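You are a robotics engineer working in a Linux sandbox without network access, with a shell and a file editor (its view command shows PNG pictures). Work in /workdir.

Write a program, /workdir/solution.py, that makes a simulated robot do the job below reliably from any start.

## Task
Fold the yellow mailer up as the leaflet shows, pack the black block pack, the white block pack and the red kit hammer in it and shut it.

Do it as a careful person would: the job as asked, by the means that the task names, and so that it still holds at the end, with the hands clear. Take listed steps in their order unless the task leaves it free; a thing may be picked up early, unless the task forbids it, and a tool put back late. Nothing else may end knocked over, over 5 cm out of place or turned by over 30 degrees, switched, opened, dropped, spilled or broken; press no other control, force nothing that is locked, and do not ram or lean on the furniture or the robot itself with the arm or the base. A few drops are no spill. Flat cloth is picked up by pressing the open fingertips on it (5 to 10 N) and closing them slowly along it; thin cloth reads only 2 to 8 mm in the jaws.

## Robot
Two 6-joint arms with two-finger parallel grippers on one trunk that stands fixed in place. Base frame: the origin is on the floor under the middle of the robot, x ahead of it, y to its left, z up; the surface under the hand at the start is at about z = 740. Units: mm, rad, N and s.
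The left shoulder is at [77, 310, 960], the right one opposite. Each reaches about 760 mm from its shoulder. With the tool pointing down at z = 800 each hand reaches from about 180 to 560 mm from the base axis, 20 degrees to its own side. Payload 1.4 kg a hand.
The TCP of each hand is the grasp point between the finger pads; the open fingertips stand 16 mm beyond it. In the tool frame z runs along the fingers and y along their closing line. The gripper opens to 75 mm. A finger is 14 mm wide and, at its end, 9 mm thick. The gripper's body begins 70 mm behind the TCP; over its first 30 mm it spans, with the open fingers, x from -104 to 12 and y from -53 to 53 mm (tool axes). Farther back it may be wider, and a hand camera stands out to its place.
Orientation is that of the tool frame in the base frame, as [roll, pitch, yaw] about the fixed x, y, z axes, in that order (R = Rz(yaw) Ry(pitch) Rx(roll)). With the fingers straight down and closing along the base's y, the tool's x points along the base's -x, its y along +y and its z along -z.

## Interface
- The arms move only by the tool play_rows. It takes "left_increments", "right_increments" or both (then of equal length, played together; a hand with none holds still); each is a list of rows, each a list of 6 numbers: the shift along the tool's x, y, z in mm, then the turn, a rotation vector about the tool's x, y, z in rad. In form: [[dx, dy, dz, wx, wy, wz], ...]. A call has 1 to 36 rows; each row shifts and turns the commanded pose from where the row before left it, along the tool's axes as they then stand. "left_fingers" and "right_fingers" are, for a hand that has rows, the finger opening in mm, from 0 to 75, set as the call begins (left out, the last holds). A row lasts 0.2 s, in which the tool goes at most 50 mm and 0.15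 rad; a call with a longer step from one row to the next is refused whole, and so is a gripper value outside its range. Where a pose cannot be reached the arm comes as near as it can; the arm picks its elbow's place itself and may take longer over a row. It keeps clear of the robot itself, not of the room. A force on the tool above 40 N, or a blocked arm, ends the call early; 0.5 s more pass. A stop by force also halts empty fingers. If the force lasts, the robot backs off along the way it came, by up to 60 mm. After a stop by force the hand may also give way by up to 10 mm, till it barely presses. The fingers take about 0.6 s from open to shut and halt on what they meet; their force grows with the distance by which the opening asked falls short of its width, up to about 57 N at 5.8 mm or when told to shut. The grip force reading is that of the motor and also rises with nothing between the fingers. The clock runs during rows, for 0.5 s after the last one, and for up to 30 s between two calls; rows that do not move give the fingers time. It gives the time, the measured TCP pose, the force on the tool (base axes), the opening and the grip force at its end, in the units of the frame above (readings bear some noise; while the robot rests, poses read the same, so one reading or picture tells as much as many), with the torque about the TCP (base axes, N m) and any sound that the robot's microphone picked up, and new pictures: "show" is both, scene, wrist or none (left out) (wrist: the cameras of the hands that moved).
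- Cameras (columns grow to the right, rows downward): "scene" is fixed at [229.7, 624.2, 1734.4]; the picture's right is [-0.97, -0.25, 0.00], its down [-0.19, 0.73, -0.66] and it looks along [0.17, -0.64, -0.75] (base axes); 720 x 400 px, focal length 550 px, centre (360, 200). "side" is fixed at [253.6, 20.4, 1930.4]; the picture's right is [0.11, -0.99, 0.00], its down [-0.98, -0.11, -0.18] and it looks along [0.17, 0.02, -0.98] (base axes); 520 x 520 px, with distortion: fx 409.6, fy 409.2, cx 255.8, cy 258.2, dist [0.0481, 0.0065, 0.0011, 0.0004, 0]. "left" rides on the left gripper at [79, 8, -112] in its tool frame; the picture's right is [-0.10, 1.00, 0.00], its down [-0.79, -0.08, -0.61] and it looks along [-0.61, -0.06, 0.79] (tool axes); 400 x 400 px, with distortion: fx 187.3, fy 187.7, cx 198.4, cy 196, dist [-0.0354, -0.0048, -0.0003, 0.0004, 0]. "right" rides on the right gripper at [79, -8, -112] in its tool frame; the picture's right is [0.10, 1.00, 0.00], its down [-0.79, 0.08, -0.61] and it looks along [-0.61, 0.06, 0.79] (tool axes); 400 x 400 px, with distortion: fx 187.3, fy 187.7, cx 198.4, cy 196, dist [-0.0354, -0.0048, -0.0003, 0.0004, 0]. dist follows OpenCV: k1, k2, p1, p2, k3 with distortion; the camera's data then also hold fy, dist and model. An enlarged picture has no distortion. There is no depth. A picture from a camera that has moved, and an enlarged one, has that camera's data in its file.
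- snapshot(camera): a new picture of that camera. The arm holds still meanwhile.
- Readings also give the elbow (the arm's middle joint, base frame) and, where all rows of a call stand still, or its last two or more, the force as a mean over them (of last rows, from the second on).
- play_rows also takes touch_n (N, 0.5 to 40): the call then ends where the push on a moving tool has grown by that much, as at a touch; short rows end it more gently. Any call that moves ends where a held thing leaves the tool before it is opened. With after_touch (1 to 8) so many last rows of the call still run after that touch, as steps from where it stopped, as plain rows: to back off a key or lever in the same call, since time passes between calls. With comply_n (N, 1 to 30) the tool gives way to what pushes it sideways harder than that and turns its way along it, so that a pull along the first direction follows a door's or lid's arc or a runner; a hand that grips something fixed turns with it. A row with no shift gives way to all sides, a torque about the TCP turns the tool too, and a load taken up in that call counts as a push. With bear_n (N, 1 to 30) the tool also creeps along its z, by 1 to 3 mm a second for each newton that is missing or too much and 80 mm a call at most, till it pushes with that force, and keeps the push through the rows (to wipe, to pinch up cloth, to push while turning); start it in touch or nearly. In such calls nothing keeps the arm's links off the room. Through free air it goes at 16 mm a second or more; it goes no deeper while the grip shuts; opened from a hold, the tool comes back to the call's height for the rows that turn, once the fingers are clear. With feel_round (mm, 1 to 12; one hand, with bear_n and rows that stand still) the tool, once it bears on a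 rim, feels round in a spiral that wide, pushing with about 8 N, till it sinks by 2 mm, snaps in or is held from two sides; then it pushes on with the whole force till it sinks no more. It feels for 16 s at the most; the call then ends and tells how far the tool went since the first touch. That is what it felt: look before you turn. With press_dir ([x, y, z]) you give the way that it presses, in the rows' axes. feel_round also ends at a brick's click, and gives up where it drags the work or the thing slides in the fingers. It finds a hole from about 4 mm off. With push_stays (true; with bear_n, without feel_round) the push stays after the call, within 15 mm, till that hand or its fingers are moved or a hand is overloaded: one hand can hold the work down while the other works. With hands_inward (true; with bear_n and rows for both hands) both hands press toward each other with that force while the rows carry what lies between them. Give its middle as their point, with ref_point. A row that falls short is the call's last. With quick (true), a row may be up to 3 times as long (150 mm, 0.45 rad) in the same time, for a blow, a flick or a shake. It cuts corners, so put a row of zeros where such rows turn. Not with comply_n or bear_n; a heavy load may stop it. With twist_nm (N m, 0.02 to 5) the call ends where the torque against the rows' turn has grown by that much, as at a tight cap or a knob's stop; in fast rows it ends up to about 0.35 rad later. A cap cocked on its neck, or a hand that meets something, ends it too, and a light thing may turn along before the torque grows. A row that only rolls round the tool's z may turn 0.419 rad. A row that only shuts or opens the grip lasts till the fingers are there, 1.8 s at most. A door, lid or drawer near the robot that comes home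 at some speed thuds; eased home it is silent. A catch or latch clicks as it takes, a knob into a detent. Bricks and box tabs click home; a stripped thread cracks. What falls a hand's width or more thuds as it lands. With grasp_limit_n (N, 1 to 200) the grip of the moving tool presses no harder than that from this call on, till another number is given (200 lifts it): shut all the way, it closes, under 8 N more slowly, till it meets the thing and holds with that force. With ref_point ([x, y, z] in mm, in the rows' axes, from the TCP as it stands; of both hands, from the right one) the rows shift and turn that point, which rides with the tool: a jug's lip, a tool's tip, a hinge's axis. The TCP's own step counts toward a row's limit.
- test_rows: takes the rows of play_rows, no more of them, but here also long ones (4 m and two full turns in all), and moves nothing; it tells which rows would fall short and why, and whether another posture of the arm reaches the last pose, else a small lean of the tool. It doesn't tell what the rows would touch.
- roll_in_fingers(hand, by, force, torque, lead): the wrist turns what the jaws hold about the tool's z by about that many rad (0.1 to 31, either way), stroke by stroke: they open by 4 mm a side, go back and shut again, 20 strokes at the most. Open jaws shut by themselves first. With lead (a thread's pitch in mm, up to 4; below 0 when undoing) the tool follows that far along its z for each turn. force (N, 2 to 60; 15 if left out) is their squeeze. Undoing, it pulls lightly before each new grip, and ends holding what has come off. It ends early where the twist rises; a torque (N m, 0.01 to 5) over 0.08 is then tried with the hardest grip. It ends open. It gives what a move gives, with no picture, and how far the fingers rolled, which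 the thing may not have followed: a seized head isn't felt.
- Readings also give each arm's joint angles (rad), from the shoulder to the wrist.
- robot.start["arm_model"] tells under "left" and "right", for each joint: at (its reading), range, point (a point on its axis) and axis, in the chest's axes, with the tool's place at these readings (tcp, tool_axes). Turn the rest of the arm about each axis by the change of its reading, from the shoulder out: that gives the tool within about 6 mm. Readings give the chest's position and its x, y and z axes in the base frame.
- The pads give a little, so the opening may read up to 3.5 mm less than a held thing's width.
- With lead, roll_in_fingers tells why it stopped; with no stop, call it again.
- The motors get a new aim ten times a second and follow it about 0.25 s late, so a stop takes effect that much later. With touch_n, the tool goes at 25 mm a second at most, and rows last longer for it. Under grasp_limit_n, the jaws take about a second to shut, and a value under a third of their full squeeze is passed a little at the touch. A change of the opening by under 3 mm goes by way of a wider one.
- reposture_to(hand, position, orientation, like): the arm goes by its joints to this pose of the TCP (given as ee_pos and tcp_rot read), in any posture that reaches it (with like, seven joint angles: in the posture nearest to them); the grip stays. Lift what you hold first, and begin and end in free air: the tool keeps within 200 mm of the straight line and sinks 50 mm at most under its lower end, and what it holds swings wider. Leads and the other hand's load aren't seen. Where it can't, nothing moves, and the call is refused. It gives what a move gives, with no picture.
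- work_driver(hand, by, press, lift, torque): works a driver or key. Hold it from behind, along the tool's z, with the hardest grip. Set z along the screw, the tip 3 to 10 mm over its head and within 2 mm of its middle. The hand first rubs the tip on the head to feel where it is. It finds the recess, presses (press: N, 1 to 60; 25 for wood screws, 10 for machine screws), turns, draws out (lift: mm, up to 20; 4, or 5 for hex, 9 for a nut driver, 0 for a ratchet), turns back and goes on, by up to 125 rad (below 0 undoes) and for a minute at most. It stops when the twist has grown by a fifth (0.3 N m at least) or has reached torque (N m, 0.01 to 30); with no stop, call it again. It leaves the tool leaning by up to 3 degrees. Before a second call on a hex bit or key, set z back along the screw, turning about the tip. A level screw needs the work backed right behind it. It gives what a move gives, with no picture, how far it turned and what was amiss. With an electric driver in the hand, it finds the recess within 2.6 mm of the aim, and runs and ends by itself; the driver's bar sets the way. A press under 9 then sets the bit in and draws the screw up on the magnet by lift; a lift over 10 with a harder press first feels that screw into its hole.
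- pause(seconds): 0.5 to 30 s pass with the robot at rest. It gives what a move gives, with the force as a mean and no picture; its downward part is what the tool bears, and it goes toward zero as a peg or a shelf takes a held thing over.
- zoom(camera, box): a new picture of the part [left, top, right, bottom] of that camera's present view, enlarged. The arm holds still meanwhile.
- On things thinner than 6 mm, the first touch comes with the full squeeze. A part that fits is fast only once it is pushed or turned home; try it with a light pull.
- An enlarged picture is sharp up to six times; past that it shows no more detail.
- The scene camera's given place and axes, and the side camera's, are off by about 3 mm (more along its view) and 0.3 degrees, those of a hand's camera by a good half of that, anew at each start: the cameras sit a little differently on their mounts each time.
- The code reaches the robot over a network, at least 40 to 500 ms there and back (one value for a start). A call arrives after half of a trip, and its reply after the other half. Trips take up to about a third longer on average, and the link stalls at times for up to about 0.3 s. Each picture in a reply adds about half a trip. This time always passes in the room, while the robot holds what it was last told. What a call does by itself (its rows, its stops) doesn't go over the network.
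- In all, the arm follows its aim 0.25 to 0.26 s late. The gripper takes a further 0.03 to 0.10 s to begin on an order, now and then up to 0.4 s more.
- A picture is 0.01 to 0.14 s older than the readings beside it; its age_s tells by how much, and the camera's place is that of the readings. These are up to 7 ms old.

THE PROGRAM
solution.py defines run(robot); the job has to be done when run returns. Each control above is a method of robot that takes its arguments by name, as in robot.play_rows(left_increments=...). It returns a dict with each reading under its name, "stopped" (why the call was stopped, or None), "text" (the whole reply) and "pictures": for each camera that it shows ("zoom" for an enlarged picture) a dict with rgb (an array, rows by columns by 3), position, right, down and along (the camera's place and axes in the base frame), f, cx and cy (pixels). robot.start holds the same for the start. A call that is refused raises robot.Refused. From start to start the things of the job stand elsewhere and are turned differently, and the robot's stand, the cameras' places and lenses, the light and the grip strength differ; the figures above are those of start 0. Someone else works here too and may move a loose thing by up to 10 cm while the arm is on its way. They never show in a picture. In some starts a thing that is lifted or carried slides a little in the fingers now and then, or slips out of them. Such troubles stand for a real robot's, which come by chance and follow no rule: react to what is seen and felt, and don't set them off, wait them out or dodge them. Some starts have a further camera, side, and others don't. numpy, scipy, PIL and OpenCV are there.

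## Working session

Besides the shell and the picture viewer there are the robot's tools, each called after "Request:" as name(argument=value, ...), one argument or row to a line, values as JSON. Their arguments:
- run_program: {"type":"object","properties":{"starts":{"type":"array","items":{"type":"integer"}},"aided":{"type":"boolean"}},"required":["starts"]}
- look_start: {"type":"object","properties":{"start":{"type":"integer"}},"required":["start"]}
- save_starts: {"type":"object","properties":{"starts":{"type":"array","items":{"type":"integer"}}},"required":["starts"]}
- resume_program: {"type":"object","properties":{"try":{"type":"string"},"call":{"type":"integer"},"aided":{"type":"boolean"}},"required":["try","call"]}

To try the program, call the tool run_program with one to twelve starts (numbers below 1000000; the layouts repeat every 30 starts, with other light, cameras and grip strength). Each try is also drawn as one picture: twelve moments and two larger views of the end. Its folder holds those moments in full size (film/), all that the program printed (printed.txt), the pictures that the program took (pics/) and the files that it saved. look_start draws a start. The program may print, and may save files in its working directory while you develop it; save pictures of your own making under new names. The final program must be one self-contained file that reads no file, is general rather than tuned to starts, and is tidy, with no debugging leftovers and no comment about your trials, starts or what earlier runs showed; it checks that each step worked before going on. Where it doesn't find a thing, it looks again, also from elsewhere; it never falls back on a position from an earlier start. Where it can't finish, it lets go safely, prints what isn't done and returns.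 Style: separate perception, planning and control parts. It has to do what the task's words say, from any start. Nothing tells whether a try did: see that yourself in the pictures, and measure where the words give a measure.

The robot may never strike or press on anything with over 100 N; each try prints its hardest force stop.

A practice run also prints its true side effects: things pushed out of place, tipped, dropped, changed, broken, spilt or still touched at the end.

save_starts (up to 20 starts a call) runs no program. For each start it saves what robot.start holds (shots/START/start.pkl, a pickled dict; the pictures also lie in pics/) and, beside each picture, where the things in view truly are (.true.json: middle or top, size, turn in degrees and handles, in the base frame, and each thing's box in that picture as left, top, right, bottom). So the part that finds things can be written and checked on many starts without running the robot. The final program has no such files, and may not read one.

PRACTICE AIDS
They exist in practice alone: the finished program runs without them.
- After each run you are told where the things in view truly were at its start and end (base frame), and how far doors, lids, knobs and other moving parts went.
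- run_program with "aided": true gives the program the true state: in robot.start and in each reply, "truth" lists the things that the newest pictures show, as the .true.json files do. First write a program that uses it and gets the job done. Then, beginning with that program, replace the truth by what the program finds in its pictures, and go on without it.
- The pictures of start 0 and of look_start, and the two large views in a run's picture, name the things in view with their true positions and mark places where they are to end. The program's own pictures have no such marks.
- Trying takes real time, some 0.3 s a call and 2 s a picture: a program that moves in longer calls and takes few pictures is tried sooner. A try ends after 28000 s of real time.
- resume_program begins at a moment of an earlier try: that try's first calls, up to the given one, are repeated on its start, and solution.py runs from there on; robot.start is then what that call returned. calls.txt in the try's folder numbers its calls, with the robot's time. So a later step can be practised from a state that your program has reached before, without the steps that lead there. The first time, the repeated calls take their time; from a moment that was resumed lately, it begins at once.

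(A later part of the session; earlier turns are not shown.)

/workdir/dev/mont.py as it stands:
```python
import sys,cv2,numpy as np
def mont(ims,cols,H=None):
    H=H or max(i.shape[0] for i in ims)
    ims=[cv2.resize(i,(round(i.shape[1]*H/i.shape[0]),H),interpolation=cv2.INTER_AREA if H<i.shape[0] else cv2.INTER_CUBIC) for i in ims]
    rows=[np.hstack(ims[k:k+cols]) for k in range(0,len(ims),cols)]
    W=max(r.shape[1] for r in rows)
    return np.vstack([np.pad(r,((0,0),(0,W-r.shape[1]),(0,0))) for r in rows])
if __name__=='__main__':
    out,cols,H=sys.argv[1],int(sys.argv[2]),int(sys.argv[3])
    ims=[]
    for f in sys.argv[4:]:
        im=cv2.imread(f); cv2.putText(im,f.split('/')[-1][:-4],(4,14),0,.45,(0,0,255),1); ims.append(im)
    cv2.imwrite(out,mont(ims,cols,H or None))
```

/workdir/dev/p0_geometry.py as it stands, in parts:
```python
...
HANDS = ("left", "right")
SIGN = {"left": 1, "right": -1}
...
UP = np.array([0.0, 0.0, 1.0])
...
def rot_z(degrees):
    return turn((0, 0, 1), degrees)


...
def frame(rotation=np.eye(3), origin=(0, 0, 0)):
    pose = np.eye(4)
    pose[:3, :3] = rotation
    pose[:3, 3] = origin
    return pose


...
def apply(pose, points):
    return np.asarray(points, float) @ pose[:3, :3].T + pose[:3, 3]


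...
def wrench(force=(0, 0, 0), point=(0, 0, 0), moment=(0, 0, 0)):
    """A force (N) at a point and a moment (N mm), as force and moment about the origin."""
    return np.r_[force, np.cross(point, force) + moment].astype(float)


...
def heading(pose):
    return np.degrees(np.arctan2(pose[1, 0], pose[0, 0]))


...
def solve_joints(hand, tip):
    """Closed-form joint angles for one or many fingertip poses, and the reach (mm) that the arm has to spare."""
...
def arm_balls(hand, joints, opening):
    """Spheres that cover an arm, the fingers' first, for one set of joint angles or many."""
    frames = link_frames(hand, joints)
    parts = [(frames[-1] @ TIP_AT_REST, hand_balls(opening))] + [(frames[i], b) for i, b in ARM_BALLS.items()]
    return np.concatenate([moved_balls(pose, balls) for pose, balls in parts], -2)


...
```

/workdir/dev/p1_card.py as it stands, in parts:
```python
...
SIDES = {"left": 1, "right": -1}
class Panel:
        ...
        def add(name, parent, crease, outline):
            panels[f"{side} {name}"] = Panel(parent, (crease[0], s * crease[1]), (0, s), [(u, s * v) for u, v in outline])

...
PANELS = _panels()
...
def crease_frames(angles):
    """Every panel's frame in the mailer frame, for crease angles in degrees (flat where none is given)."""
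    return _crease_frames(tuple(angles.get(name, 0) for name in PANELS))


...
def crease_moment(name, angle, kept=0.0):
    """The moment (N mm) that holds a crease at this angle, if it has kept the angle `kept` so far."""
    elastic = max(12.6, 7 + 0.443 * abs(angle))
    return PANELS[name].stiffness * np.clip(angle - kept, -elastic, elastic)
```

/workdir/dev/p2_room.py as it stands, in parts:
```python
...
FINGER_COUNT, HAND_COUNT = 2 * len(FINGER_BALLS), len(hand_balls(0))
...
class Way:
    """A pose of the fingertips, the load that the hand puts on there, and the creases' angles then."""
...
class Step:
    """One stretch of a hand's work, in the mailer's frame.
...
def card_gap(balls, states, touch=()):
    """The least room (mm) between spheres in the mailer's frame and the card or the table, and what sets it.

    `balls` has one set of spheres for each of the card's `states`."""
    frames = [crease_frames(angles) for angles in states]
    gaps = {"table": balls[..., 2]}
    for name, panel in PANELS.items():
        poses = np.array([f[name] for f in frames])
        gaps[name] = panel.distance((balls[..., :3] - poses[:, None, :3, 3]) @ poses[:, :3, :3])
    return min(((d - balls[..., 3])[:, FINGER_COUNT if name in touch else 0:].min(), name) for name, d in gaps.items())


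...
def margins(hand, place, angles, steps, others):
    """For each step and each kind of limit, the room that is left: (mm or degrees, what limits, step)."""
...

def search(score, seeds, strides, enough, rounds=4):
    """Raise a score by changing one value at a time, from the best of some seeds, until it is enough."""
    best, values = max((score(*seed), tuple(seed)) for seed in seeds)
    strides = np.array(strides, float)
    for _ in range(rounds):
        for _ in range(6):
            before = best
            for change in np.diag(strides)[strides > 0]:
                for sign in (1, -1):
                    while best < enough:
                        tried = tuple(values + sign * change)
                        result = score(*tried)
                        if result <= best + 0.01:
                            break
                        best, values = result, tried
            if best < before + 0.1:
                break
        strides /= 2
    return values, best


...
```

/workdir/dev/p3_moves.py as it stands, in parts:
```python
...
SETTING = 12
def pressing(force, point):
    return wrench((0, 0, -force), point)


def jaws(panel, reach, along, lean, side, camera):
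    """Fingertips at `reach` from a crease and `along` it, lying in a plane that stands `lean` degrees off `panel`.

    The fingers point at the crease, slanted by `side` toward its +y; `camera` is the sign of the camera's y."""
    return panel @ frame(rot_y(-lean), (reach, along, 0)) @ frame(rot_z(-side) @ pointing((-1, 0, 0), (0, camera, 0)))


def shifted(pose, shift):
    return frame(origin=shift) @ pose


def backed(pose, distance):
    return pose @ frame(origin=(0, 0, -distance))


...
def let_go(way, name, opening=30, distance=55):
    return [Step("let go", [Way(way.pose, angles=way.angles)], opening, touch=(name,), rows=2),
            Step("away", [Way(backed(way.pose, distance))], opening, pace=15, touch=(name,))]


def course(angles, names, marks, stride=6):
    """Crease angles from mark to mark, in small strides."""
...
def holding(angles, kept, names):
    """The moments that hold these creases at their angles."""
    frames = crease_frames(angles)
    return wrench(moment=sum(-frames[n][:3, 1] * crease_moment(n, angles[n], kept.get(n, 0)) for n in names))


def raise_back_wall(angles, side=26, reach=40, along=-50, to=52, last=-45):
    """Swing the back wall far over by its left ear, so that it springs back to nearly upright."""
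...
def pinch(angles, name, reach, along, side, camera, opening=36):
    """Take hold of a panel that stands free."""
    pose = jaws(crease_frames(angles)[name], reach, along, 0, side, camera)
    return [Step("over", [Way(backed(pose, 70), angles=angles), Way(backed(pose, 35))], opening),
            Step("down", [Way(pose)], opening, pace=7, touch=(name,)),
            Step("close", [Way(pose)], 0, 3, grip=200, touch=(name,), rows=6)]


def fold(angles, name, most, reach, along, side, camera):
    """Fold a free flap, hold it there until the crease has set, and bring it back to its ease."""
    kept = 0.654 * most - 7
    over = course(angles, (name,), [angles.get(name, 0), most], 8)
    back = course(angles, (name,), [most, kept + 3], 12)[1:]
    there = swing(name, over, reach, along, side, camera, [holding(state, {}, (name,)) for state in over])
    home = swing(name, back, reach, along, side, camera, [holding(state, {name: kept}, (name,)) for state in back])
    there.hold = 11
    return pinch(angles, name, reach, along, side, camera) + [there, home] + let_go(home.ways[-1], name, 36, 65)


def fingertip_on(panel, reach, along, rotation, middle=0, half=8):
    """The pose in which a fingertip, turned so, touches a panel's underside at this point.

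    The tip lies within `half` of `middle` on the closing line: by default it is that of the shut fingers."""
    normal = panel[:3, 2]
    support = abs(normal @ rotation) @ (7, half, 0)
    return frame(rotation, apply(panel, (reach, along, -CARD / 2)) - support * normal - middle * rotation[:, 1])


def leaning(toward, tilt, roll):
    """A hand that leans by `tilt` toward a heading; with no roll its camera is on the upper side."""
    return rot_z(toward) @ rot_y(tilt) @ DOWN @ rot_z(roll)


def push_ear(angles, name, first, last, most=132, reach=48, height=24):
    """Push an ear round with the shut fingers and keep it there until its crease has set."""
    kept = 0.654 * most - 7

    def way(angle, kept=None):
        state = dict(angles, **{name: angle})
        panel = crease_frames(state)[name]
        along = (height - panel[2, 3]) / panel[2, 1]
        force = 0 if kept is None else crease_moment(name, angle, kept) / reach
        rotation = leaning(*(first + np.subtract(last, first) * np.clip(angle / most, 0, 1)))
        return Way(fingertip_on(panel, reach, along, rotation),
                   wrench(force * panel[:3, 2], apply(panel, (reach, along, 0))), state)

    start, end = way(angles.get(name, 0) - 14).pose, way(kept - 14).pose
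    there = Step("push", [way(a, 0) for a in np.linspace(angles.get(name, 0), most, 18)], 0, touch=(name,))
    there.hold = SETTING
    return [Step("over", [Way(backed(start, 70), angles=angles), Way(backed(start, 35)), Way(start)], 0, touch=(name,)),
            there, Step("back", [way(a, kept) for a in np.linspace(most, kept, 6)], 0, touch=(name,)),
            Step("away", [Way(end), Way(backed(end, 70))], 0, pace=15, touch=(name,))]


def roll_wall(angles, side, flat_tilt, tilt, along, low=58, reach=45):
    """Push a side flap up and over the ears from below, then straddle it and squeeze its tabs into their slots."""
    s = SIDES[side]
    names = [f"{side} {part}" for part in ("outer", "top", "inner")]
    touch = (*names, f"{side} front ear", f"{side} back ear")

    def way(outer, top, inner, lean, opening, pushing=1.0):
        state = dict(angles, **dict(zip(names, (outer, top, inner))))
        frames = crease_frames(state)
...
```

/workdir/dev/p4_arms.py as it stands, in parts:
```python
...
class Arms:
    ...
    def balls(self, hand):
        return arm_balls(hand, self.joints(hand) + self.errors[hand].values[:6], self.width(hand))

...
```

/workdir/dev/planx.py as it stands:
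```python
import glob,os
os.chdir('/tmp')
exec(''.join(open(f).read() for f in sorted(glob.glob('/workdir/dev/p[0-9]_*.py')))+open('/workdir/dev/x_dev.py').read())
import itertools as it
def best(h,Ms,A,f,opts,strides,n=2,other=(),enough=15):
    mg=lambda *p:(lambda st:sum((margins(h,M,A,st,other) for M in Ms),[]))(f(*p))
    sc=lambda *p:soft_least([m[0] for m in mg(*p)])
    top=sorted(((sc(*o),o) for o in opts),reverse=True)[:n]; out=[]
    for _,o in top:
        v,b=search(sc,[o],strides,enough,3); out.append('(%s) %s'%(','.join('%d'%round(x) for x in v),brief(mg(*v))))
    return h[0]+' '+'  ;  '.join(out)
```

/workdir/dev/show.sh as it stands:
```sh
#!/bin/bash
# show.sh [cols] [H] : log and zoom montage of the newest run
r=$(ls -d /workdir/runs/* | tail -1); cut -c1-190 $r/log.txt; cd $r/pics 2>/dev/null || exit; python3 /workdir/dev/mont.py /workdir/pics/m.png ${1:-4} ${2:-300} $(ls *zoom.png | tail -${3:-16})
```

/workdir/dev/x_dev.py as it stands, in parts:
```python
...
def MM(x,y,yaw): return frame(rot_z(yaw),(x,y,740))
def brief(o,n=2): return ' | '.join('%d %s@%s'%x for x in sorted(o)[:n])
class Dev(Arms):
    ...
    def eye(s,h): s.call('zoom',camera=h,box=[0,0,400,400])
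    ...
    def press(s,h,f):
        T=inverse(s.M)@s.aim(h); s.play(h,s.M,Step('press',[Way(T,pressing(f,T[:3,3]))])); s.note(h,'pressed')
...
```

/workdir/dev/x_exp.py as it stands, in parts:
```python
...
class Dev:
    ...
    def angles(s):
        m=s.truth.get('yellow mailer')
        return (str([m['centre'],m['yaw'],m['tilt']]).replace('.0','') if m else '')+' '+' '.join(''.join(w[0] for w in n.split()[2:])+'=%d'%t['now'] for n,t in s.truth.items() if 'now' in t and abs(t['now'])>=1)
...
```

Request:
resume_program(
  try="047_start0",
  call=111,
  aided=true,
)

```text
start 0: the program ran to its end; ended at 429 s after 48 calls; force stops 0; side effects: kitbox front is still touched; picture: runs/048_start0/film.png
truly, at the start (base frame, mm): yellow mailer middle [382.0, -214.0, 741.0], turned -98.0 degrees; black block pack middle [414.0, 159.0, 756.0], turned -121.0 degrees; yellow mailer inside top [386.0, -214.0, 743.0], turned -98.0 degrees; white block pack middle [490.0, 122.0, 756.0], turned -118.0 degrees; red kit hammer middle [605.0, 65.0, 756.0], turned -26.0 degrees; black two-by-six brick middle [374.0, 441.0, 746.0], turned -91.0 degrees; black two-by-six brick middle [324.0, 438.0, 746.0], turned 92.0 degrees; yellow two-by-two brick middle [423.0, 453.0, 746.0], turned 95.0 degrees; white base plate middle [380.0, 579.0, 742.0], turned -88.0 degrees; black two-by-four brick middle [426.0, 395.0, 746.0], turned 86.0 degrees; yellow mailer front wall middle [282.0, -200.0, 741.0], turned to 0.0 degrees (shut 90.0, open 0.0); black two-by-four brick middle [374.0, 364.0, 746.0], turned 88.0 degrees; black two-by-four brick middle [324.0, 362.0, 746.0], turned -90.0 degrees; yellow mailer left front ear middle [302.0, -66.0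, 741.0], turned to -0.0 degrees (shut 90.0, open 0.0); yellow mailer left outer wall middle [403.0, -71.0, 741.0], turned to 0.0 degrees (shut 90.0, open 0.0); black two-by-four brick middle [420.0, 329.0, 746.0], turned -88.0 degrees
truly, at the end (base frame, mm): yellow mailer middle [407.0, -212.0, 741.0], turned -101.0 degrees; black block pack middle [414.0, 159.0, 756.0], turned -121.0 degrees; yellow mailer inside top [411.0, -213.0, 743.0], turned -101.0 degrees; white block pack middle [483.0, 79.0, 756.0], turned -118.0 degrees; red kit hammer middle [605.0, 67.0, 756.0], turned -26.0 degrees; yellow mailer front wall middle [342.0, -200.0, 777.0], turned to 90.0 degrees (shut 90.0, open 0.0); yellow mailer right front ear middle [310.0, -331.0, 776.0], turned to -13.0 degrees (shut 90.0, open 0.0); yellow mailer right outer wall middle [380.0, -354.0, 742.0], turned to 0.6 degrees (shut 90.0, open 0.0); yellow mailer left front ear middle [391.0, -101.0, 776.0], turned to 87.2 degrees (shut 90.0, open 0.0); yellow mailer back wall middle [490.0, -228.0, 772.0], turned to 59.9 degrees (shut 90.0, open 0.0); yellow mailer right wall top middle [373.0, -392.0, 742.0], turned to 1.1 degrees (shut 90.0, open 0.0); yellow mailer right back ear middle [466.0, -361.0, 770.0], turned to -4.7 degrees (shut 90.0, open 0.0); yellow mailer left outer wall middle [432.0, -84.0, 769.0], turned to 50.3 degrees (shut 90.0, open 0.0); yellow mailer right inner wall middle [366.0, -430.0, 744.0], turned to 0.9 degrees (shut 90.0, open 0.0); yellow mailer left inner wall middle [434.0, -73.0, 836.0], turned to 1.5 degrees (shut 90.0, open 0.0); yellow mailer left wall top middle [436.0, -62.0, 800.0], turned to 54.5 degrees (shut 90.0, open 0.0)
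truly, parts that move: yellow mailer front wall turns from 90 (shut) to 0 (open) degrees: 0 at the start, 0 to 148.4 on the way, 90 at the end; yellow mailer left front ear turns from 90 (shut) to 0 (open) degrees: -0 at the start, -28.2 to 133.8 on the way, 87.2 at the end; yellow mailer left outer wall turns from 90 (shut) to 0 (open) degrees: 0 at the start, 0 to 90.4 on the way, 50.3 at the end; yellow mailer right front ear turns from 90 (shut) to 0 (open) degrees: 0 at the start, -28.2 to 0 on the way, -13 at the end; yellow mailer right wall top turns from 90 (shut) to 0 (open) degrees: -0 at the start, -0 to 1.6 on the way, 1.1 at the end; yellow mailer right inner wall turns from 90 (shut) to 0 (open) degrees: -0 at the start, -0 to 0.9 on the way, 0.9 at the end; yellow mailer right outer wall turns from 90 (shut) to 0 (open) degrees: 0 at the start, -0.2 to 6.1 on the way, 0.6 at the end; yellow mailer left wall top turns from 90 (shut) to 0 (open) degrees: -0 at the start, -0 to 97.7 on the way, 54.5 at the end
saved ears at call 133
saved left_flap at call 159
```

```bash
cd /workdir; dev/show.sh 4 200
```

```text
112 pressed l [-68  48  50] err [-2 -4  2] 1deg f [ 0.3  0.5 -0.1] w 2.4 | [405, -209, 742, -10, 0] fw=89 lfe=-13 bw=74 rfe=-12 rbe=-7
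114 released l [-67  84  90] err [-1  0 -3] 0deg f [-0.1  0.4  0.9] w 49.9 | [405, -209, 741, -10, 0] fw=88
  fit [50  0  1] 20
118 down r [-66 -47  50] err [1 3 2] 1deg f [ 0.4 -0.7 -1.8] w 35.8 | [405, -209, 741, -10, 0] 
119 close r [-67 -48  49] err [-1  2  0] 0deg f [ 0.3 -0.4 -0.6] w 2.4 | [407, -210, 742, -10, 0] fw=90
120 swing r [-67 -48  49] err [-1  2  0] 0deg f [ 0.3 -0.4 -0.6] w 2.4 | [407, -210, 742, -11, 0] 
121 pressed r [-67 -48  48] err [0 2 0] 1deg f [ 0.2 -0.4 -5.2] w 2.4 | [407, -210, 741, -11, 0] 
  fit [152.  42.  90. 134.  64.  90.] 12
125 push l [41 76 45] err [ 5  0 10] 2deg f [ 1.5 -2.5 -1.5] w 0.1 | [408, -211, 741, -11, 0] lbe=-5 bw=59
126 back l [ 26 124  32] err [-3 -1 -4] 0deg f [-0.7  1.3  1.2] w 0.1 | [408, -211, 741, -11, 0] 
  fit [104.  42.  90. 118.  56.  90.] 12
131 push l [-35  75  28] err [-10  -6   4] 3deg f [ 0.3 -2.2 -1.5] w 0.1 | [408, -214, 741, -12, 0] lfe=133 rbe=-5
132 back l [-23 123  19] err [-2  0 -5] 1deg f [-0.4  1.1  1.4] w 0.1 | [408, -214, 741, -12, 0] lfe=79
  fit [10. 10.  1.] -32
134 tipped r [-68 -60  60] err [ 1 -3  2] 1deg f [ 0.1  0.7 -2.1] w 2.4 | [407, -216, 762, -10, 9] row=6 bw=62 rwt=1 rbe=-3
137 under l [  4 227  20] err [3 2 4] 1deg f [ 0.  -1.2 -1.1] w 0.1 | [406, -216, 762, -10, 9] 
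139 down r [-70 -46  49] err [-1  2  0] 1deg f [ 0.3 -0.5 -6.6] w 2.4 | [406, -210, 742, -11, 1] liw=7 lwt=7 low=12
140 lift l [  2 140 117] err [1 0 2] 1deg f [-0.  -1.3 -0.2] w 0.1 | [407, -212, 742, -11, 0] low=71 lfe=88 lbe=-8
142 spread l [  5 113 112] err [ 4 -5 13] 2deg f [ 0.2 -1.7 -2.9] w 57.9 | [407, -212, 741, -11, 0] liw=11 lwt=12 low=90 bw=60
  plan 1 other arm or things@roll | 2 reach@roll
144 roll l [  6  89 100] err [ 5 -1 28] 3deg f [ 0.9 -3.  -8.5] w 57.9 | [407, -212, 741, -11, 0] liw=14 lwt=39
  plan -9 reach@roll | -5 other arm or things@roll
146 roll l [ 5 85 81] err [ 12 -10  26] 5deg f [-0.4 -0.8 -8.1] w 52.0 | [407, -212, 741, -11, 0] liw=8 lwt=74 low=84
  plan -20 reach@roll | -18 other arm or things@roll
148 roll l [ 5 89 77] err [ 20 -13  36] 7deg f [ -0.8  -0.4 -10.2] w 40.7 | [407, -212, 741, -11, 0] liw=6 lwt=79
  plan -29 reach@roll | -29 other arm or things@roll
150 roll l [  4 103  74] err [26 -9 42] 8deg f [ -0.9  -1.  -12.2] w 25.7 | [407, -212, 741, -11, 0] lwt=92 low=79 lbe=-7
  plan -27 reach@squeeze | -26 other arm or things@squeeze
152 squeeze l [  7 109  81] err [24 -9 56] 8deg f [  0.6  -2.1 -13.1] w 0.0 | [407, -212, 741, -11, 0] lwt=94 liw=1 low=81
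  plan -23 reach@let go | -20 other arm or things@let go
154 let go l [  1 117  70] err [18 -1 45] 5deg f [  0.5  -2.4 -11.1] w 35.8 | [407, -212, 741, -11, 0] lwt=97 low=90 lfe=90
  plan -28 reach@away | -17 other arm or things@away
  TRANSIT -10
```

View /workdir/pics/m.png

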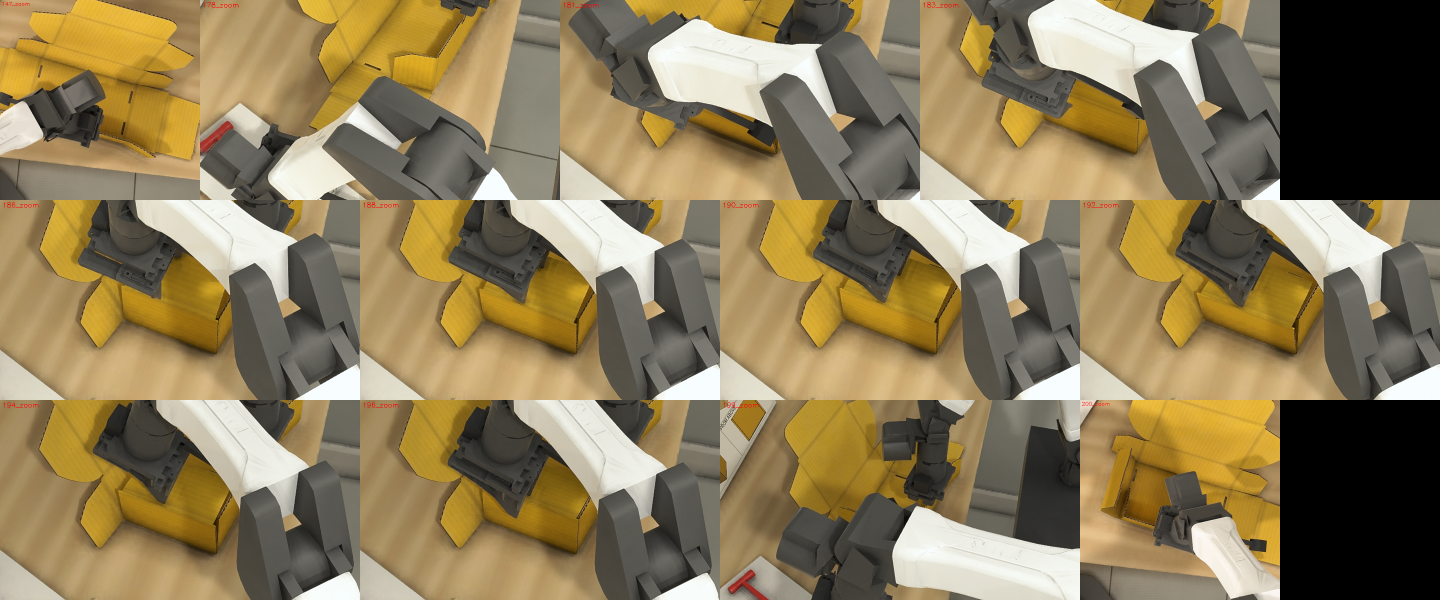

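```bash
cd /workdir; for r in 047 048; do sed -n '48,50p;84,92p;111p' runs/${r}_start0/calls.txt | cut -c1-70 | tr '\n' ';'; echo; done; stat -c '%y %n' runs/04[678]_start0/solution.py runs/04[678]_start0/film.png runs/04[78]_start0/*.pkl solution.py
```

```text
48 123.7 s play_rows;49 127.5 s play_rows;50 129.4 s play_rows;84 239.9 s pause;85 243.2 s play_rows;86 244.2 s play_rows;87 245.6 s play_rows;88 249.2 s play_rows;89 254.3 s play_rows;90 256.0 s play_rows;91 257.6 s play_rows;92 259.6 s play_rows;111 322.2 s zoom;
48 123.7 s play_rows;49 127.5 s play_rows;50 129.4 s play_rows;84 240.2 s pause;85 243.4 s play_rows;86 244.4 s play_rows;87 245.8 s play_rows;88 249.5 s play_rows;89 254.6 s play_rows;90 256.1 s play_rows;91 257.8 s play_rows;92 259.8 s play_rows;111 322.1 s zoom;
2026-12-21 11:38:53.742156623 +0000 runs/046_start0/solution.py
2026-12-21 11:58:50.123112261 +0000 runs/047_start0/solution.py
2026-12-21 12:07:31.968850891 +0000 runs/048_start0/solution.py
1970-01-01 00:00:00.000000000 +0000 runs/046_start0/film.png
1970-01-01 00:00:00.000000000 +0000 runs/047_start0/film.png
1970-01-01 00:00:00.000000000 +0000 runs/048_start0/film.png
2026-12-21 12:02:02.634578875 +0000 runs/047_start0/held.pkl
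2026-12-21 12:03:31.549364894 +0000 runs/047_start0/right_ears.pkl
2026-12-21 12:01:40.686433758 +0000 runs/047_start0/walls.pkl
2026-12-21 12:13:24.113425482 +0000 runs/048_start0/ears.pkl
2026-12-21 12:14:35.192126735 +0000 runs/048_start0/left_flap.pkl
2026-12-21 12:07:21.973326062 +0000 solution.py
```

View /workdir/runs/047_start0/film.png

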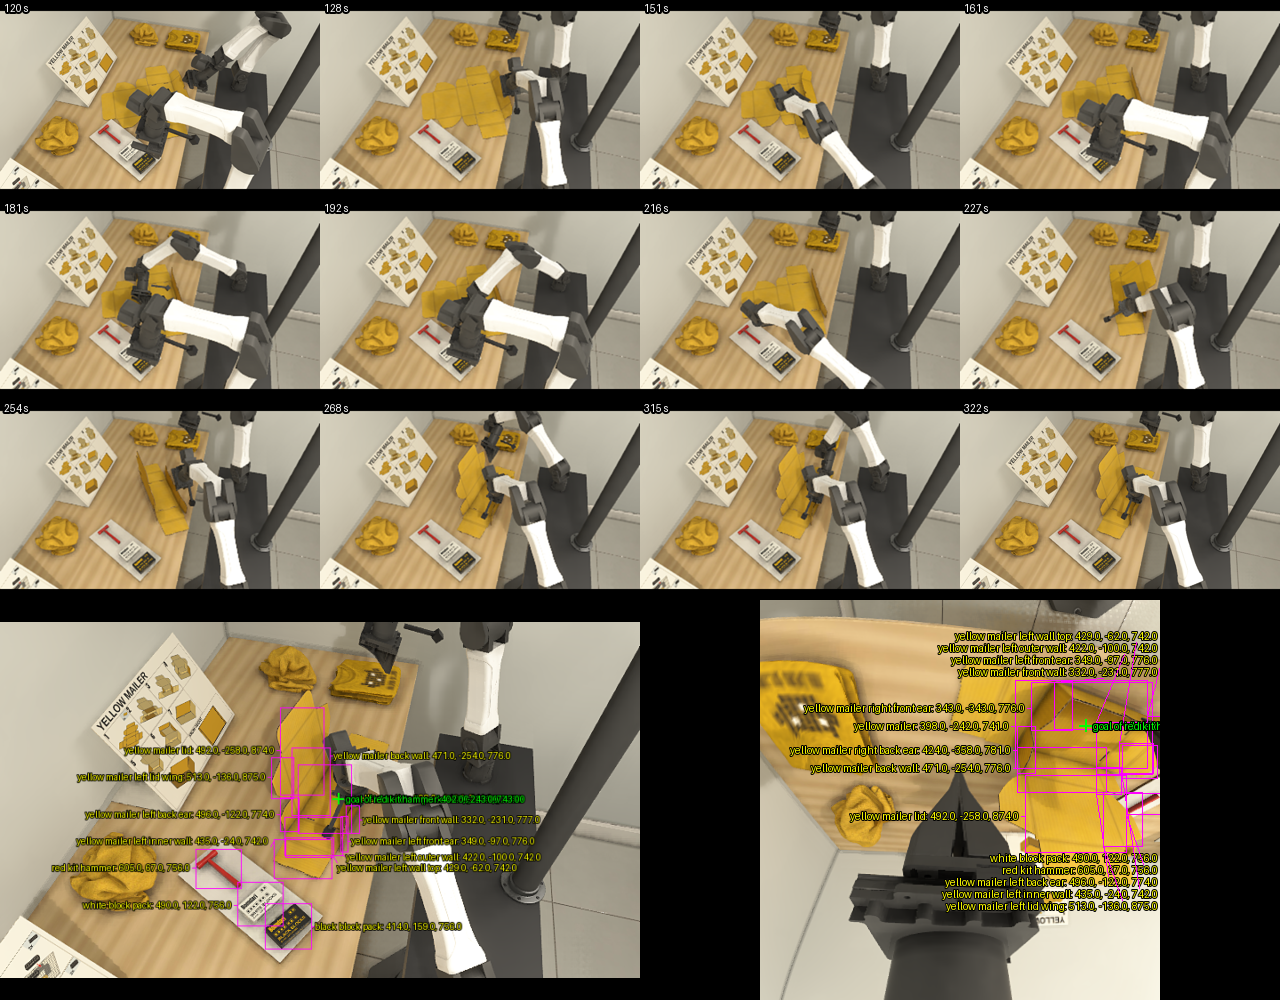

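```bash
cd /workdir
python3 - <<'E'
s=open('dev/p2_room.py').read()
s=s.replace('''    return min(((d - balls[..., 3])[:, FINGER_COUNT if name in touch else 0:].min(), name) for name, d in gaps.items())''','''    allowance = 11 * (np.arange(balls.shape[1]) < FINGER_COUNT)
    return min(((d - balls[..., 3] + allowance * (name in touch)).min(), name) for name, d in gaps.items())''')
s=s.replace('''def search(''','''def swept(hand, place, steps):
    """Spheres that cover all the room that an arm takes in these steps."""
    parts = []
    for step in steps:
        poses = place @ np.array([way.pose for way in step.ways[::-3]])
        parts.append(arm_balls(hand, solve_joints(hand, poses)[0], step.width).reshape(-1, 4))
    return np.vstack(parts)


def staying(steps, work):
    """These steps, and a last one in which the hand stays where it is while another's work moves the card."""
    states = [way.angles for step in work for way in step.ways if way.angles][::-2]
    last = steps[-1]
    return steps + [Step("stay", [Way(last.ways[-1].pose, angles=a) for a in states], None, last.width, touch=last.touch)]


def search(''')
open('dev/p2_room.py','w').write(s)
s=open('dev/p3_moves.py').read()
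s=s.replace('''Way(start)], 0, touch=(name,)),
            there''','''Way(start)], 0),
            there''').replace("way(angles.get(name, 0) - 14).pose, way(kept - 14)","way(angles.get(name, 0) - 16).pose, way(kept - 14)")
s+='''

def press_on(angles, point, rotation, opening, force, touch=("table", *PANELS)):
    """Set the fingertips down on a point and press."""
    pose = frame(rotation, np.add(point, (0, 0, abs(rotation[2]) @ (7, opening / 2 + 8, 0))))
    return [Step("over", [Way(shifted(pose, z * UP), angles=angles) for z in (60, 12)], opening, touch=touch),
            Step("press", [Way(pose), Way(pose, pressing(force, point))], opening, pace=3, touch=touch)]


def tuck_wing(angles, side, slant, reach=40, along=88, lid=48, turned=97):
    """Pinch a wing from above, turn it in, and lead the lid down by it until the wing stands inside the side wall."""
    name, s = f"{side} wing", SIDES[side]
    wings = [f"{x} wing" for x in SIDES]
    rest = angles.get("lid", 0)
    states = course(angles, (*wings, "lid"), [(0, 0, rest), (turned, turned, rest), (turned, turned, 36), (92, 92, lid)], 5)

    def pose(state):
        return jaws(crease_frames(state)[name], reach, -s * along, 0, s * (90 - slant), 1) @ frame(rot_z(90 + 90 * s) if False else np.eye(3))

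    def load(state):
        lid_frame = crease_frames(state)["lid"]
        lid_moment = -lid_frame[:3, 1] * crease_moment("lid", state["lid"]) / 2
        return holding(state, {}, (name,)) + wrench(-1.5 * UP, lid_frame[:3, 3] + (0, s * 98, 0), lid_moment)

    camera = 1
    def pose(state):
        return jaws(crease_frames(state)[name], reach, -s * along, 0, s * (90 - slant), -s)

    start = pose(angles)
    lead = Step("lead", [Way(pose(state), load(state), state) for state in states], None, 3, touch=(name,))
    return [Step("over", [Way(backed(start, 70), angles=angles), Way(backed(start, 35))], 30),
            Step("down", [Way(start)], 30, pace=7, touch=(name,)),
            Step("close", [Way(start)], 0, 3, grip=200, touch=(name,), rows=6), lead] + let_go(lead.ways[-1], name, 22, 60)


def push_tuck(angles, first, last, along, reach=46):
    """Fold the tuck under with the shut fingers and lead its edge down inside the front wall."""
    lid = angles["lid"]
    states = course(angles, ("lid", "tuck"), [(lid, 0), (lid + 3, 40), (lid + 3, 90), (52, 116), (62, 116), (68, 112)], 5)

    def way(state, pushing=1):
        frames = crease_frames(state)
        point = apply(frames["tuck"], (reach, along, 0))
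        arms = [np.cross(point - frames[n][:3, 3], (0, 1, 0))[::2] for n in ("lid", "tuck")]
        moments = crease_moment("lid", state["lid"]) + 60, crease_moment("tuck", state["tuck"])
        force = np.linalg.lstsq(np.array(arms), moments, rcond=0.15)[0]
        rotation = leaning(*(first + np.subtract(last, first) * np.clip(state["tuck"] / 116, 0, 1)))
        return Way(fingertip_on(frames["tuck"], reach, along, rotation), wrench(pushing * np.insert(force, 1, 0), point), state)

    start, end = way(dict(states[0], tuck=-16)).pose, way(states[-1]).pose
    return [Step("over", [Way(backed(start, 50), angles=angles), Way(start)], 0),
            Step("push", [way(state) for state in states], 0, touch=("tuck",)),
            Step("away", [Way(end), Way(shifted(end, (-15, 0, 5))), Way(shifted(end, (-25, 0, 70)))], 0, touch=("tuck",))]


def press_lid(angles, rotation, along, reach=112, force=8):
    """Press the lid shut and keep it down until its crease has set."""
    def way(lid, push):
        state = dict(angles, lid=lid, tuck=np.interp(lid, (62, 90), (106, 90)))
        panel = crease_frames(state)["lid"]
        return Way(fingertip_on(panel, reach, along, rotation), pressing(push, apply(panel, (reach, along, 0))), state)

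    start, end = way(angles["lid"] - 8, 0).pose, way(90, 0).pose
    down = Step("shut", [way(lid, 4) for lid in np.linspace(angles["lid"], 90, 8)] + [way(90, force)], 0, pace=6, touch=("lid", "tuck"))
    down.hold = SETTING
    return [Step("over", [Way(shifted(start, 40 * UP), angles=angles), Way(start)], 0), down,
            Step("away", [Way(end), Way(shifted(end, 70 * UP))], 0, pace=6, touch=("lid", "tuck"))]
'''
s=s.replace('''    def pose(state):
        return jaws(crease_frames(state)[name], reach, -s * along, 0, s * (90 - slant), 1) @ frame(rot_z(90 + 90 * s) if False else np.eye(3))

''','').replace("    camera = 1\n","")
open('dev/p3_moves.py','w').write(s)
E
cat > /tmp/t.py <<'E'
exec(open('/workdir/dev/planx.py').read())
E={f'{a} {b} ear':90 for a in SIDES for b in('front','back')}; BOX={'front':90,'back':90}|E|{f'{a} {b}':90 for a in SIDES for b in('outer','top','inner')}
for sd in HANDS:
    st=tuck_wing(BOX,sd,10); print([(s.name,s.ways[-1].pose[:3,3],s.ways[-1].pose[:3,0],s.ways[-1].pose[:3,2]) for s in st[2:4]])
st=push_tuck(dict(BOX,lid=45),(180,20,0),(180,60,0),0); print([(w.pose[:3,3],w.load[:3]) for w in st[1].ways[::6]])
for M in (MM(400,-130,0),MM(350,-100,0),MM(400,-130,-15),MM(400,-130,15)):
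    print(np.round(M[:2,3]),round(heading(M)))
    oth=swept('left',M,tuck_wing(BOX,'left',10))
    for h in HANDS: print('  wing',best(h,[M],BOX,lambda s:tuck_wing(BOX,h,s),[(10,)],(8,),other=oth if h=='right' else ()))
    A=BOX|{'lid':45,'left wing':90,'right wing':90}
    for h in HANDS: print('  tuck',best(h,[M],A,lambda a,t,r,a1,t1,r1,al:push_tuck(A,(a,t,r),(a1,t1,r1),al),[(180-k*SIGN[h],15,r,180-k*SIGN[h],45,r,0) for k in(0,40) for r in(0,90,180,-90)],(16,8,20,16,8,20,0),1,enough=7))
A={'front':87,'left back ear':47}; M=MM(425,-250,26); w=raise_back_wall(A); print(brief(margins('left',M,A,w,())))
print(best('right',[M],A,lambda a,t,r,v:staying(press_on(A,(0,v,2.8),leaning(a,t,r),50,8),w),[(-90,20,r,-215) for r in(0,180)],(16,8,0,0),other=swept('left',M,w),enough=8))
A={'front':90,'back':78}|{k:80 for k in E}
for h,o,M in(('left','right',MM(400,-240,-10)),('right','left',MM(400,-130,0)),('right','left',MM(400,-130,-15))):
    w=roll_wall(A,h,5,24,-8); print(h,brief(margins(h,M,A,w,())))
    print('  hold',best(o,[M],A,lambda al,sd,c:staying(pinch(A,'front',47,al,sd,c),w),[(60*SIGN[h],-30*SIGN[h],c) for c in(1,-1)],(0,8,0),other=swept(h,M,w),enough=9))
E
time python3 /tmp/t.py
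```

```text
[('close', array([ 66.5, 138. , 160.4]), array([ 0. , -1. ,  0.2]), array([-0. , -0.2, -1. ])), ('lead', array([-25.6,  96.6, 101.6]), array([0.5, 0. , 0.8]), array([ 0.8,  0. , -0.5]))]
[('close', array([  66.5, -138. ,  160.4]), array([0. , 1. , 0.2]), array([-0. ,  0.2, -1. ])), ('lead', array([-25.6, -96.6, 101.6]), array([ 0.5, -0. ,  0.8]), array([ 0.8, -0. , -0.5]))]
[(array([-52.3,   0. , 202.2]), array([-0.8,  0. , -0.8])), (array([-72.3,   0. , 176.7]), array([-0.7,  0. , -1.1])), (array([-75. ,   0. , 148.9]), array([ 2.8,  0. , -3. ])), (array([-62.1,   0. , 126.3]), array([ 4. ,  0. , -3.3])), (array([-48.8,   0. , 108.1]), array([ 5.8,  0. , -3.8]))]
[ 400. -130.] 0
  wing l (18) -61 reach@lead | -24 robot@away
  wing r (18) -60 reach@lead | -48 reach@let go
  tuck l (132,23,90,148,41,100,0) -2 front@away | -2 front@push
  tuck r (268,15,150,236,45,180,0) -1 front@away | -1 front@push
[ 350. -100.] 0
  wing l (26) -62 reach@lead | -42 robot@away
  wing r (18) -62 reach@lead | -47 other arm or things@away
  tuck l (60,43,145,148,33,90,0) -2 front@away | -2 front@push
  tuck r (180,7,90,148,25,70,0) -2 front@away | -2 front@push
[ 400. -130.] -15
  wing l (18) -61 reach@lead | -39 reach@let go
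  wing r (34) -61 reach@lead | -44 reach@let go
  tuck l (124,19,-90,116,1,-90,0) 0 front@away | 0 front@push
  tuck r (220,23,70,248,1,90,0) 0 front@away | 0 front@push
[ 400. -130.] 15
  wing l (18) -62 reach@lead | -30 robot@away
  wing r (6) -63 reach@lead | -62 reach@let go
  tuck l (172,59,200,144,43,100,0) -3 front@away | -3 front@push
  tuck r (220,7,130,236,45,180,0) -1 front@away | -1 front@push
4 left wing@swing | 4 left wing@swing
r (-110,22,180,-215) -6 right wing@stay | -2 reach@over  ;  (-138,20,0,-215) 9 right inner@press | 9 right inner@stay
left 3 left outer@squeeze | 5 left front ear@roll
  hold r (60,-30,1) 10 front@close | 10 front@stay  ;  (60,-6,-1) 3 right front ear@close | 3 right front ear@stay
right -3 reach@over | 3 right outer@squeeze
  hold l (-60,30,-1) 10 front@close | 10 front@stay  ;  (-60,30,1) -19 reach@close | -19 reach@down
right 3 right outer@squeeze | 5 right front ear@roll
  hold l (-60,30,-1) 10 front@close | 10 front@stay  ;  (-60,48,1) -8 left front ear@down | -5 left front ear@close
real	0m26.796s
user	0m25.921s
sys	0m0.953s
```

```bash
cd /workdir; cat > /tmp/t.py <<'E'
exec(open('/workdir/dev/planx.py').read())
E={f'{a} {b} ear':90 for a in SIDES for b in('front','back')}; BOX={'front':90,'back':90}|E|{f'{a} {b}':90 for a in SIDES for b in('outer','top','inner')}
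for M in (MM(400,-130,0),MM(400,-130,-30),MM(400,-130,30)):
    print(np.round(M[:2,3]),round(heading(M)))
    for sd in HANDS:
      s=SIGN[sd]
      for h in HANDS:
        r=[]
        for most in(110,148):
          f=lambda sl,c,al:fold(BOX,sd+' wing',most,42,-s*np.clip(al,70,92),s*(90-sl),c)
          r.append(best(h,[M],BOX,f,[(sl,c,88) for sl in(0,25,50,75) for c in(1,-1)],(10,0,0),1,enough=7))
        print('  ',sd,r)
    for h in HANDS:
        f=lambda k,sl,c:fold(BOX,'tuck',120,38,k*68,-k*(90-sl),c)
        print('   tuck',best(h,[M],BOX,f,[(k,sl,c) for k in(1,-1) for sl in(0,20,40,60) for c in(1,-1)],(0,10,0),2,enough=7))
E
time python3 /tmp/t.py
```

```text
[ 400. -130.] 0
   left ['l (50,1,88) 10 left wing@swing | 10 left wing@swing', 'l (10,1,88) -35 reach@swing | -29 reach@over']
   left ['r (0,1,88) -22 reach@over | -21 reach@away', 'r (0,1,88) -22 reach@over | -22 reach@away']
   right ['l (0,-1,88) -183 reach@away | -183 reach@over', 'l (0,-1,88) -184 reach@away | -183 reach@over']
   right ['r (35,-1,88) -4 reach@over | -2 tuck@swing', 'r (48,-1,88) -12 reach@over | -10 tuck@swing']
   tuck l (1,2,1) -1 reach@swing | 1 reach@swing  ;  (1,2,1) -1 reach@swing | 1 reach@swing
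   tuck r (-1,32,1) -57 reach@swing | -40 reach@swing  ;  (-1,2,1) -58 reach@swing | -56 reach@swing
[ 400. -130.] -30
   left ['l (28,-1,88) -95 reach@over | -70 reach@close', 'l (28,-1,88) -95 reach@over | -70 reach@close']
   left ['r (0,1,88) -32 reach@over | -31 reach@away', 'r (0,1,88) -32 reach@away | -32 reach@over']
   right ['l (0,-1,88) -168 reach@away | -168 reach@over', 'l (0,-1,88) -169 reach@away | -168 reach@over']
   right ['r (50,-1,88) 10 right wing@swing | 10 right wing@swing', 'r (48,-1,88) -12 reach@swing | -10 tuck@swing']
   tuck l (1,30,-1) -100 reach@over | -72 reach@close  ;  (1,30,-1) -100 reach@over | -72 reach@close
   tuck r (-1,10,1) -30 reach@swing | -26 reach@close  ;  (-1,2,-1) -41 reach@swing | -36 reach@swing
[ 400. -130.] 30
   left ['l (28,1,88) -8 tuck@swing | -7 reach@swing', 'l (5,1,88) -16 tuck@swing | -16 tuck@close']
   left ['r (2,1,88) -16 tuck@close | -16 tuck@down', 'r (2,1,88) -16 tuck@close | -16 tuck@down']
   right ['l (-5,-1,88) -168 reach@away | -163 reach@swing', 'l (0,-1,88) -174 reach@away | -174 reach@over']
   right ['r (0,-1,88) -19 tuck@close | -19 tuck@down', 'r (0,-1,88) -19 tuck@close | -19 tuck@down']
   tuck l (1,-5,1) -8 reach@away | -6 reach@swing  ;  (1,-5,1) -8 reach@away | -6 reach@swing
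   tuck r (1,62,-1) -59 reach@swing | -53 reach@over  ;  (1,62,-1) -59 reach@swing | -53 reach@over
real	0m13.089s
user	0m13.172s
sys	0m0.092s
```

```bash
cd /workdir
python3 - <<'E'
s=open('dev/p3_moves.py').read()
def cut(s,a,b): return s[:s.index(a)]+s[s.index(b):]
s=cut(s,'def fold(','def fingertip_on')
s=cut(s,'def tuck_wing','def push_tuck')
s=cut(s,'def push_ear','def roll_wall')
s=s.replace('def roll_wall','''def push_way(state, name, reach, along, rotation, moments=None, middle=0, half=8):
    """A fingertip on a panel's underside that puts these moments on creases, as far as its friction lets it."""
    frames = crease_frames(state)
    panel = frames[name]
    pose = fingertip_on(panel, reach, along, rotation, middle, half)
    if not moments:
        return Way(pose, angles=state)
    point = apply(panel, (reach, along, 0))
    normal, slide = moments[name] / reach * panel[:3, 2], np.zeros(3)
    for other, moment in moments.items():
        if other != name:
            lever = np.cross(point - frames[other][:3, 3], frames[other][:3, 1])
            flat = lever - lever @ panel[:3, 2] * panel[:3, 2]
            slide += flat * (moment - lever @ normal) / (flat @ flat + 100)
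    slide *= min(1, 0.65 * np.linalg.norm(normal) / (np.linalg.norm(slide) + 1e-9))
    return Way(pose, wrench(normal + slide, point), state)


def between(first, last, share):
    return leaning(*(first + np.subtract(last, first) * np.clip(share, 0, 1)))


def push_round(angles, name, first, last, most, reach, along, hold=0):
    """Push an ear or a wing round with the shut fingers, and ease off as it springs back."""
    kept, rest = (0.654 if hold else 0.557) * most - 7, angles.get(name, 0)
    along = np.copysign(along, PANELS[name].corners[:, 1].mean())

    def way(angle, kept=None):
        moments = None if kept is None else {name: crease_moment(name, angle, kept)}
        if moments and PANELS[name].parent == "lid":
            moments["lid"] = 0
        return push_way(dict(angles, **{name: angle}), name, reach, along, between(first, last, angle / most), moments)

    start, end = way(rest - 17).pose, way(kept - 17).pose
    there = Step("push", [way(a, rest) for a in np.linspace(rest, most, 18)], 0, touch=(name,))
    there.hold = hold
    return [Step("over", [Way(backed(start, 70), angles=angles), Way(backed(start, 35)), Way(start)], 0), there,
            Step("back", [way(a, kept) for a in np.linspace(most, kept, 6)], 0, touch=(name,)),
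            Step("away", [Way(end), Way(backed(end, 70))], 0, pace=15, touch=(name,))]


def lead_lid(angles, side, first, last, reach=40, along=84, lid=47, turned=100):
    """One hand's share in pushing both wings in and leading the lid down by them into the box."""
    name, wings = f"{side} wing", [f"{x} wing" for x in SIDES]
    rest, open_by = angles[name], angles.get("lid", 0)
    marks = [(*(angles[w] for w in wings), open_by), (turned, turned, open_by), (turned, turned, 34), (93, 93, lid)]
    states = [dict(angles, **dict(zip((*wings, "lid"), row))) for a, b in zip(marks, marks[1:]) for row in np.linspace(a, b, 8)]

    def way(state, pushing=True):
        moments = {name: crease_moment(name, state[name], rest), "lid": crease_moment("lid", state["lid"]) / 2}
        rotation = between(first, last, state["lid"] / lid)
        return push_way(state, name, reach, -SIDES[side] * along, rotation, moments if pushing else None)

    start, end = way(dict(states[0], **{name: rest - 20}), False).pose, way(states[-1], False).pose
    out = shifted(end, (0, SIDES[side] * 18, 0))
    return [Step("over", [Way(backed(start, 50), angles=angles), Way(start)], 0),
            Step("wings", [way(state) for state in states[:8]], 0, touch=(name,)),
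            Step("lid", [way(state) for state in states[8:]], 0, touch=(name,)),
            Step("away", [Way(end), Way(out), Way(backed(out, 60))], 0, touch=(name,))]


def roll_wall''')
a=s.index('def push_tuck'); b=s.index('def press_lid')
s=s[:a]+'''def push_tuck(angles, first, last, along, reach=40):
    """Fold the tuck under with the shut fingers and lead its edge down inside the front wall."""
    lid = angles["lid"]
    states = course(angles, ("lid", "tuck"), [(lid, 0), (lid + 2, 40), (lid + 2, 90), (52, 117), (62, 117), (68, 113)], 5)

    def way(state, pushing=True):
        moments = {"tuck": crease_moment("tuck", state["tuck"]), "lid": crease_moment("lid", state["lid"]) + 40}
        return push_way(state, "tuck", reach, along, between(first, last, state["tuck"] / 117), moments if pushing else None)

    start, end = way(dict(states[0], tuck=-20), False).pose, way(states[-1], False).pose
    return [Step("over", [Way(backed(start, 50), angles=angles), Way(start)], 0),
            Step("fold", [way(state) for state in states[:-4]], 0, touch=("tuck",)),
            Step("enter", [way(state) for state in states[-4:]], 0, touch=("tuck",)),
            Step("away", [Way(end), Way(shifted(end, (-18, 0, 5))), Way(shifted(end, (-28, 0, 70)))], 0, touch=("tuck",))]


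'''+s[b:]
open('dev/p3_moves.py','w').write(s)
E
cat > /tmp/t.py <<'E'
exec(open('/workdir/dev/planx.py').read())
E={f'{a} {b} ear':90 for a in SIDES for b in('front','back')}; BOX={'front':90,'back':90}|E|{f'{a} {b}':90 for a in SIDES for b in('outer','top','inner')}
st=push_tuck(dict(BOX,lid=45),(180,20,0),(180,60,0),0); print([(w.pose[:3,3],w.load[:3]) for w in st[1].ways[::6]])
W=BOX|{'left wing':49,'right wing':49}
st=lead_lid(W,'left',(90,45,0),(90,45,0)); print([(w.pose[:3,3],w.load[:3]) for w in st[1].ways[::7]+st[2].ways[3::6]])
for M in (MM(400,-130,-12),MM(360,-110,0)):
    print(np.round(M[:2,3]),round(heading(M)))
    for h in HANDS:
        k=SIGN[h]
        print('  wing',best(h,[M],BOX,lambda a,t,r,a1,t1,r1:push_round(BOX,h+' wing',(k*a,t,k*r),(k*a1,t1,k*r1),100,46,75),[(a,t,r,a+40,t,r) for a in(60,90) for t in(25,50) for r in(0,90,180,-90)],(16,8,20,16,8,20),1,enough=8))
        print('  lead',best(h,[M],W,lambda a,t,r,a1,t1,r1:lead_lid(W,h,(k*a,t,k*r),(k*a1,t1,k*r1)),[(a,t,r,a,t,r) for a in(90,115) for t in(35,55) for r in(0,90,180,-90)],(16,8,20,16,8,20),1,enough=8))
    A=BOX|{'lid':45,'left wing':90,'right wing':90}
    for h in HANDS:
        o='left' if h=='right' else 'right'; k=SIGN[h]
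        f=lambda a,t,r,a1,t1,r1,al:push_tuck(A,(k*a,t,k*r),(k*a1,t1,k*r1),al)
        print('  tuck',best(h,[M],A,f,[(a,15,r,a,45,r,0) for a in(180,140) for r in(0,90,180,-90)],(16,8,20,16,8,20,0),1,enough=7))
        print('  stop',best(o,[M],A,lambda a,t,r:press_on(A,(77,0,0),leaning(a,t,r),50,10,('table','back')),[(a,3,r-a) for a in(0,) for r in(0,180)],(0,4,0),2,enough=7))
E
time python3 /tmp/t.py
```

```text
[(array([-48.1,   0. , 197.9]), array([-0.,  0.,  0.])), (array([-65.1,   0. , 177.2]), array([ 1. ,  0. , -2.9])), (array([-67.9,   0. , 153.2]), array([ 3.4,  0. , -3.4])), (array([-57.1,   0. , 132.9]), array([ 4.6,  0. , -3.8])), (array([-47. ,   0. , 113.7]), array([ 6.8,  0. , -4.3]))]
[(array([ 43.1, 132.1, 156.4]), array([0., 0., 0.])), (array([ 25.8,  98.6, 156.4]), array([ 0.1, -4.2, -0.3])), (array([  5.9,  98.8, 143.4]), array([-0.1, -4.2, -0.5])), (array([-15.7,  99.4, 116.6]), array([-0.1, -4.2, -0.7])), (array([-22.4, 102.7, 100.2]), array([-0.2, -3.6, -0.8]))]
[ 400. -130.] -12
  wing l (98,68,120,130,50,180) 8 left wing@over | 10 left wing@push
  lead l (115,35,90,115,35,90) 11 left wing@lid | 11 left wing@wings
  wing r (106,17,100,130,25,90) 8 right wing@push | 10 right wing@over
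  lead r (115,35,90,115,35,90) 11 right wing@lid | 11 right wing@wings
  tuck l (124,19,-90,172,21,-90,0) 4 front@away | 4 front@enter
  stop r (0,11,0) -1 lid@press | 0 reach@over  ;  (0,1,180) -28 reach@over | -28 reach@press
  tuck r (164,15,-90,180,21,-90,0) 4 front@away | 4 front@enter
  stop l (0,-12,180) -29 lid@over | -28 lid@press  ;  (0,-29,0) -13 front@press | -13 reach@over
[ 360. -110.] 0
  wing l (90,50,90,130,50,90) 9 left wing@push | 11 left wing@back
  lead l (115,35,90,115,35,90) 11 left wing@lid | 11 left wing@wings
  wing r (106,19,100,130,25,90) 7 right wing@push | 10 reach@over
  lead r (115,35,90,115,35,90) 11 right wing@lid | 11 right wing@wings
  tuck l (108,23,150,148,53,90,0) 1 front@away | 1 front@enter
  stop r (0,13,0) 2 reach@over | 3 floor@press  ;  (0,-21,180) -30 reach@over | -30 reach@press
  tuck r (172,15,-90,196,33,-90,0) 3 front@away | 3 front@enter
  stop l (0,5,180) -23 lid@press | -17 reach@over  ;  (0,-22,0) -14 lid@over | -12 lid@press
real	0m14.287s
user	0m14.297s
sys	0m0.108s
```

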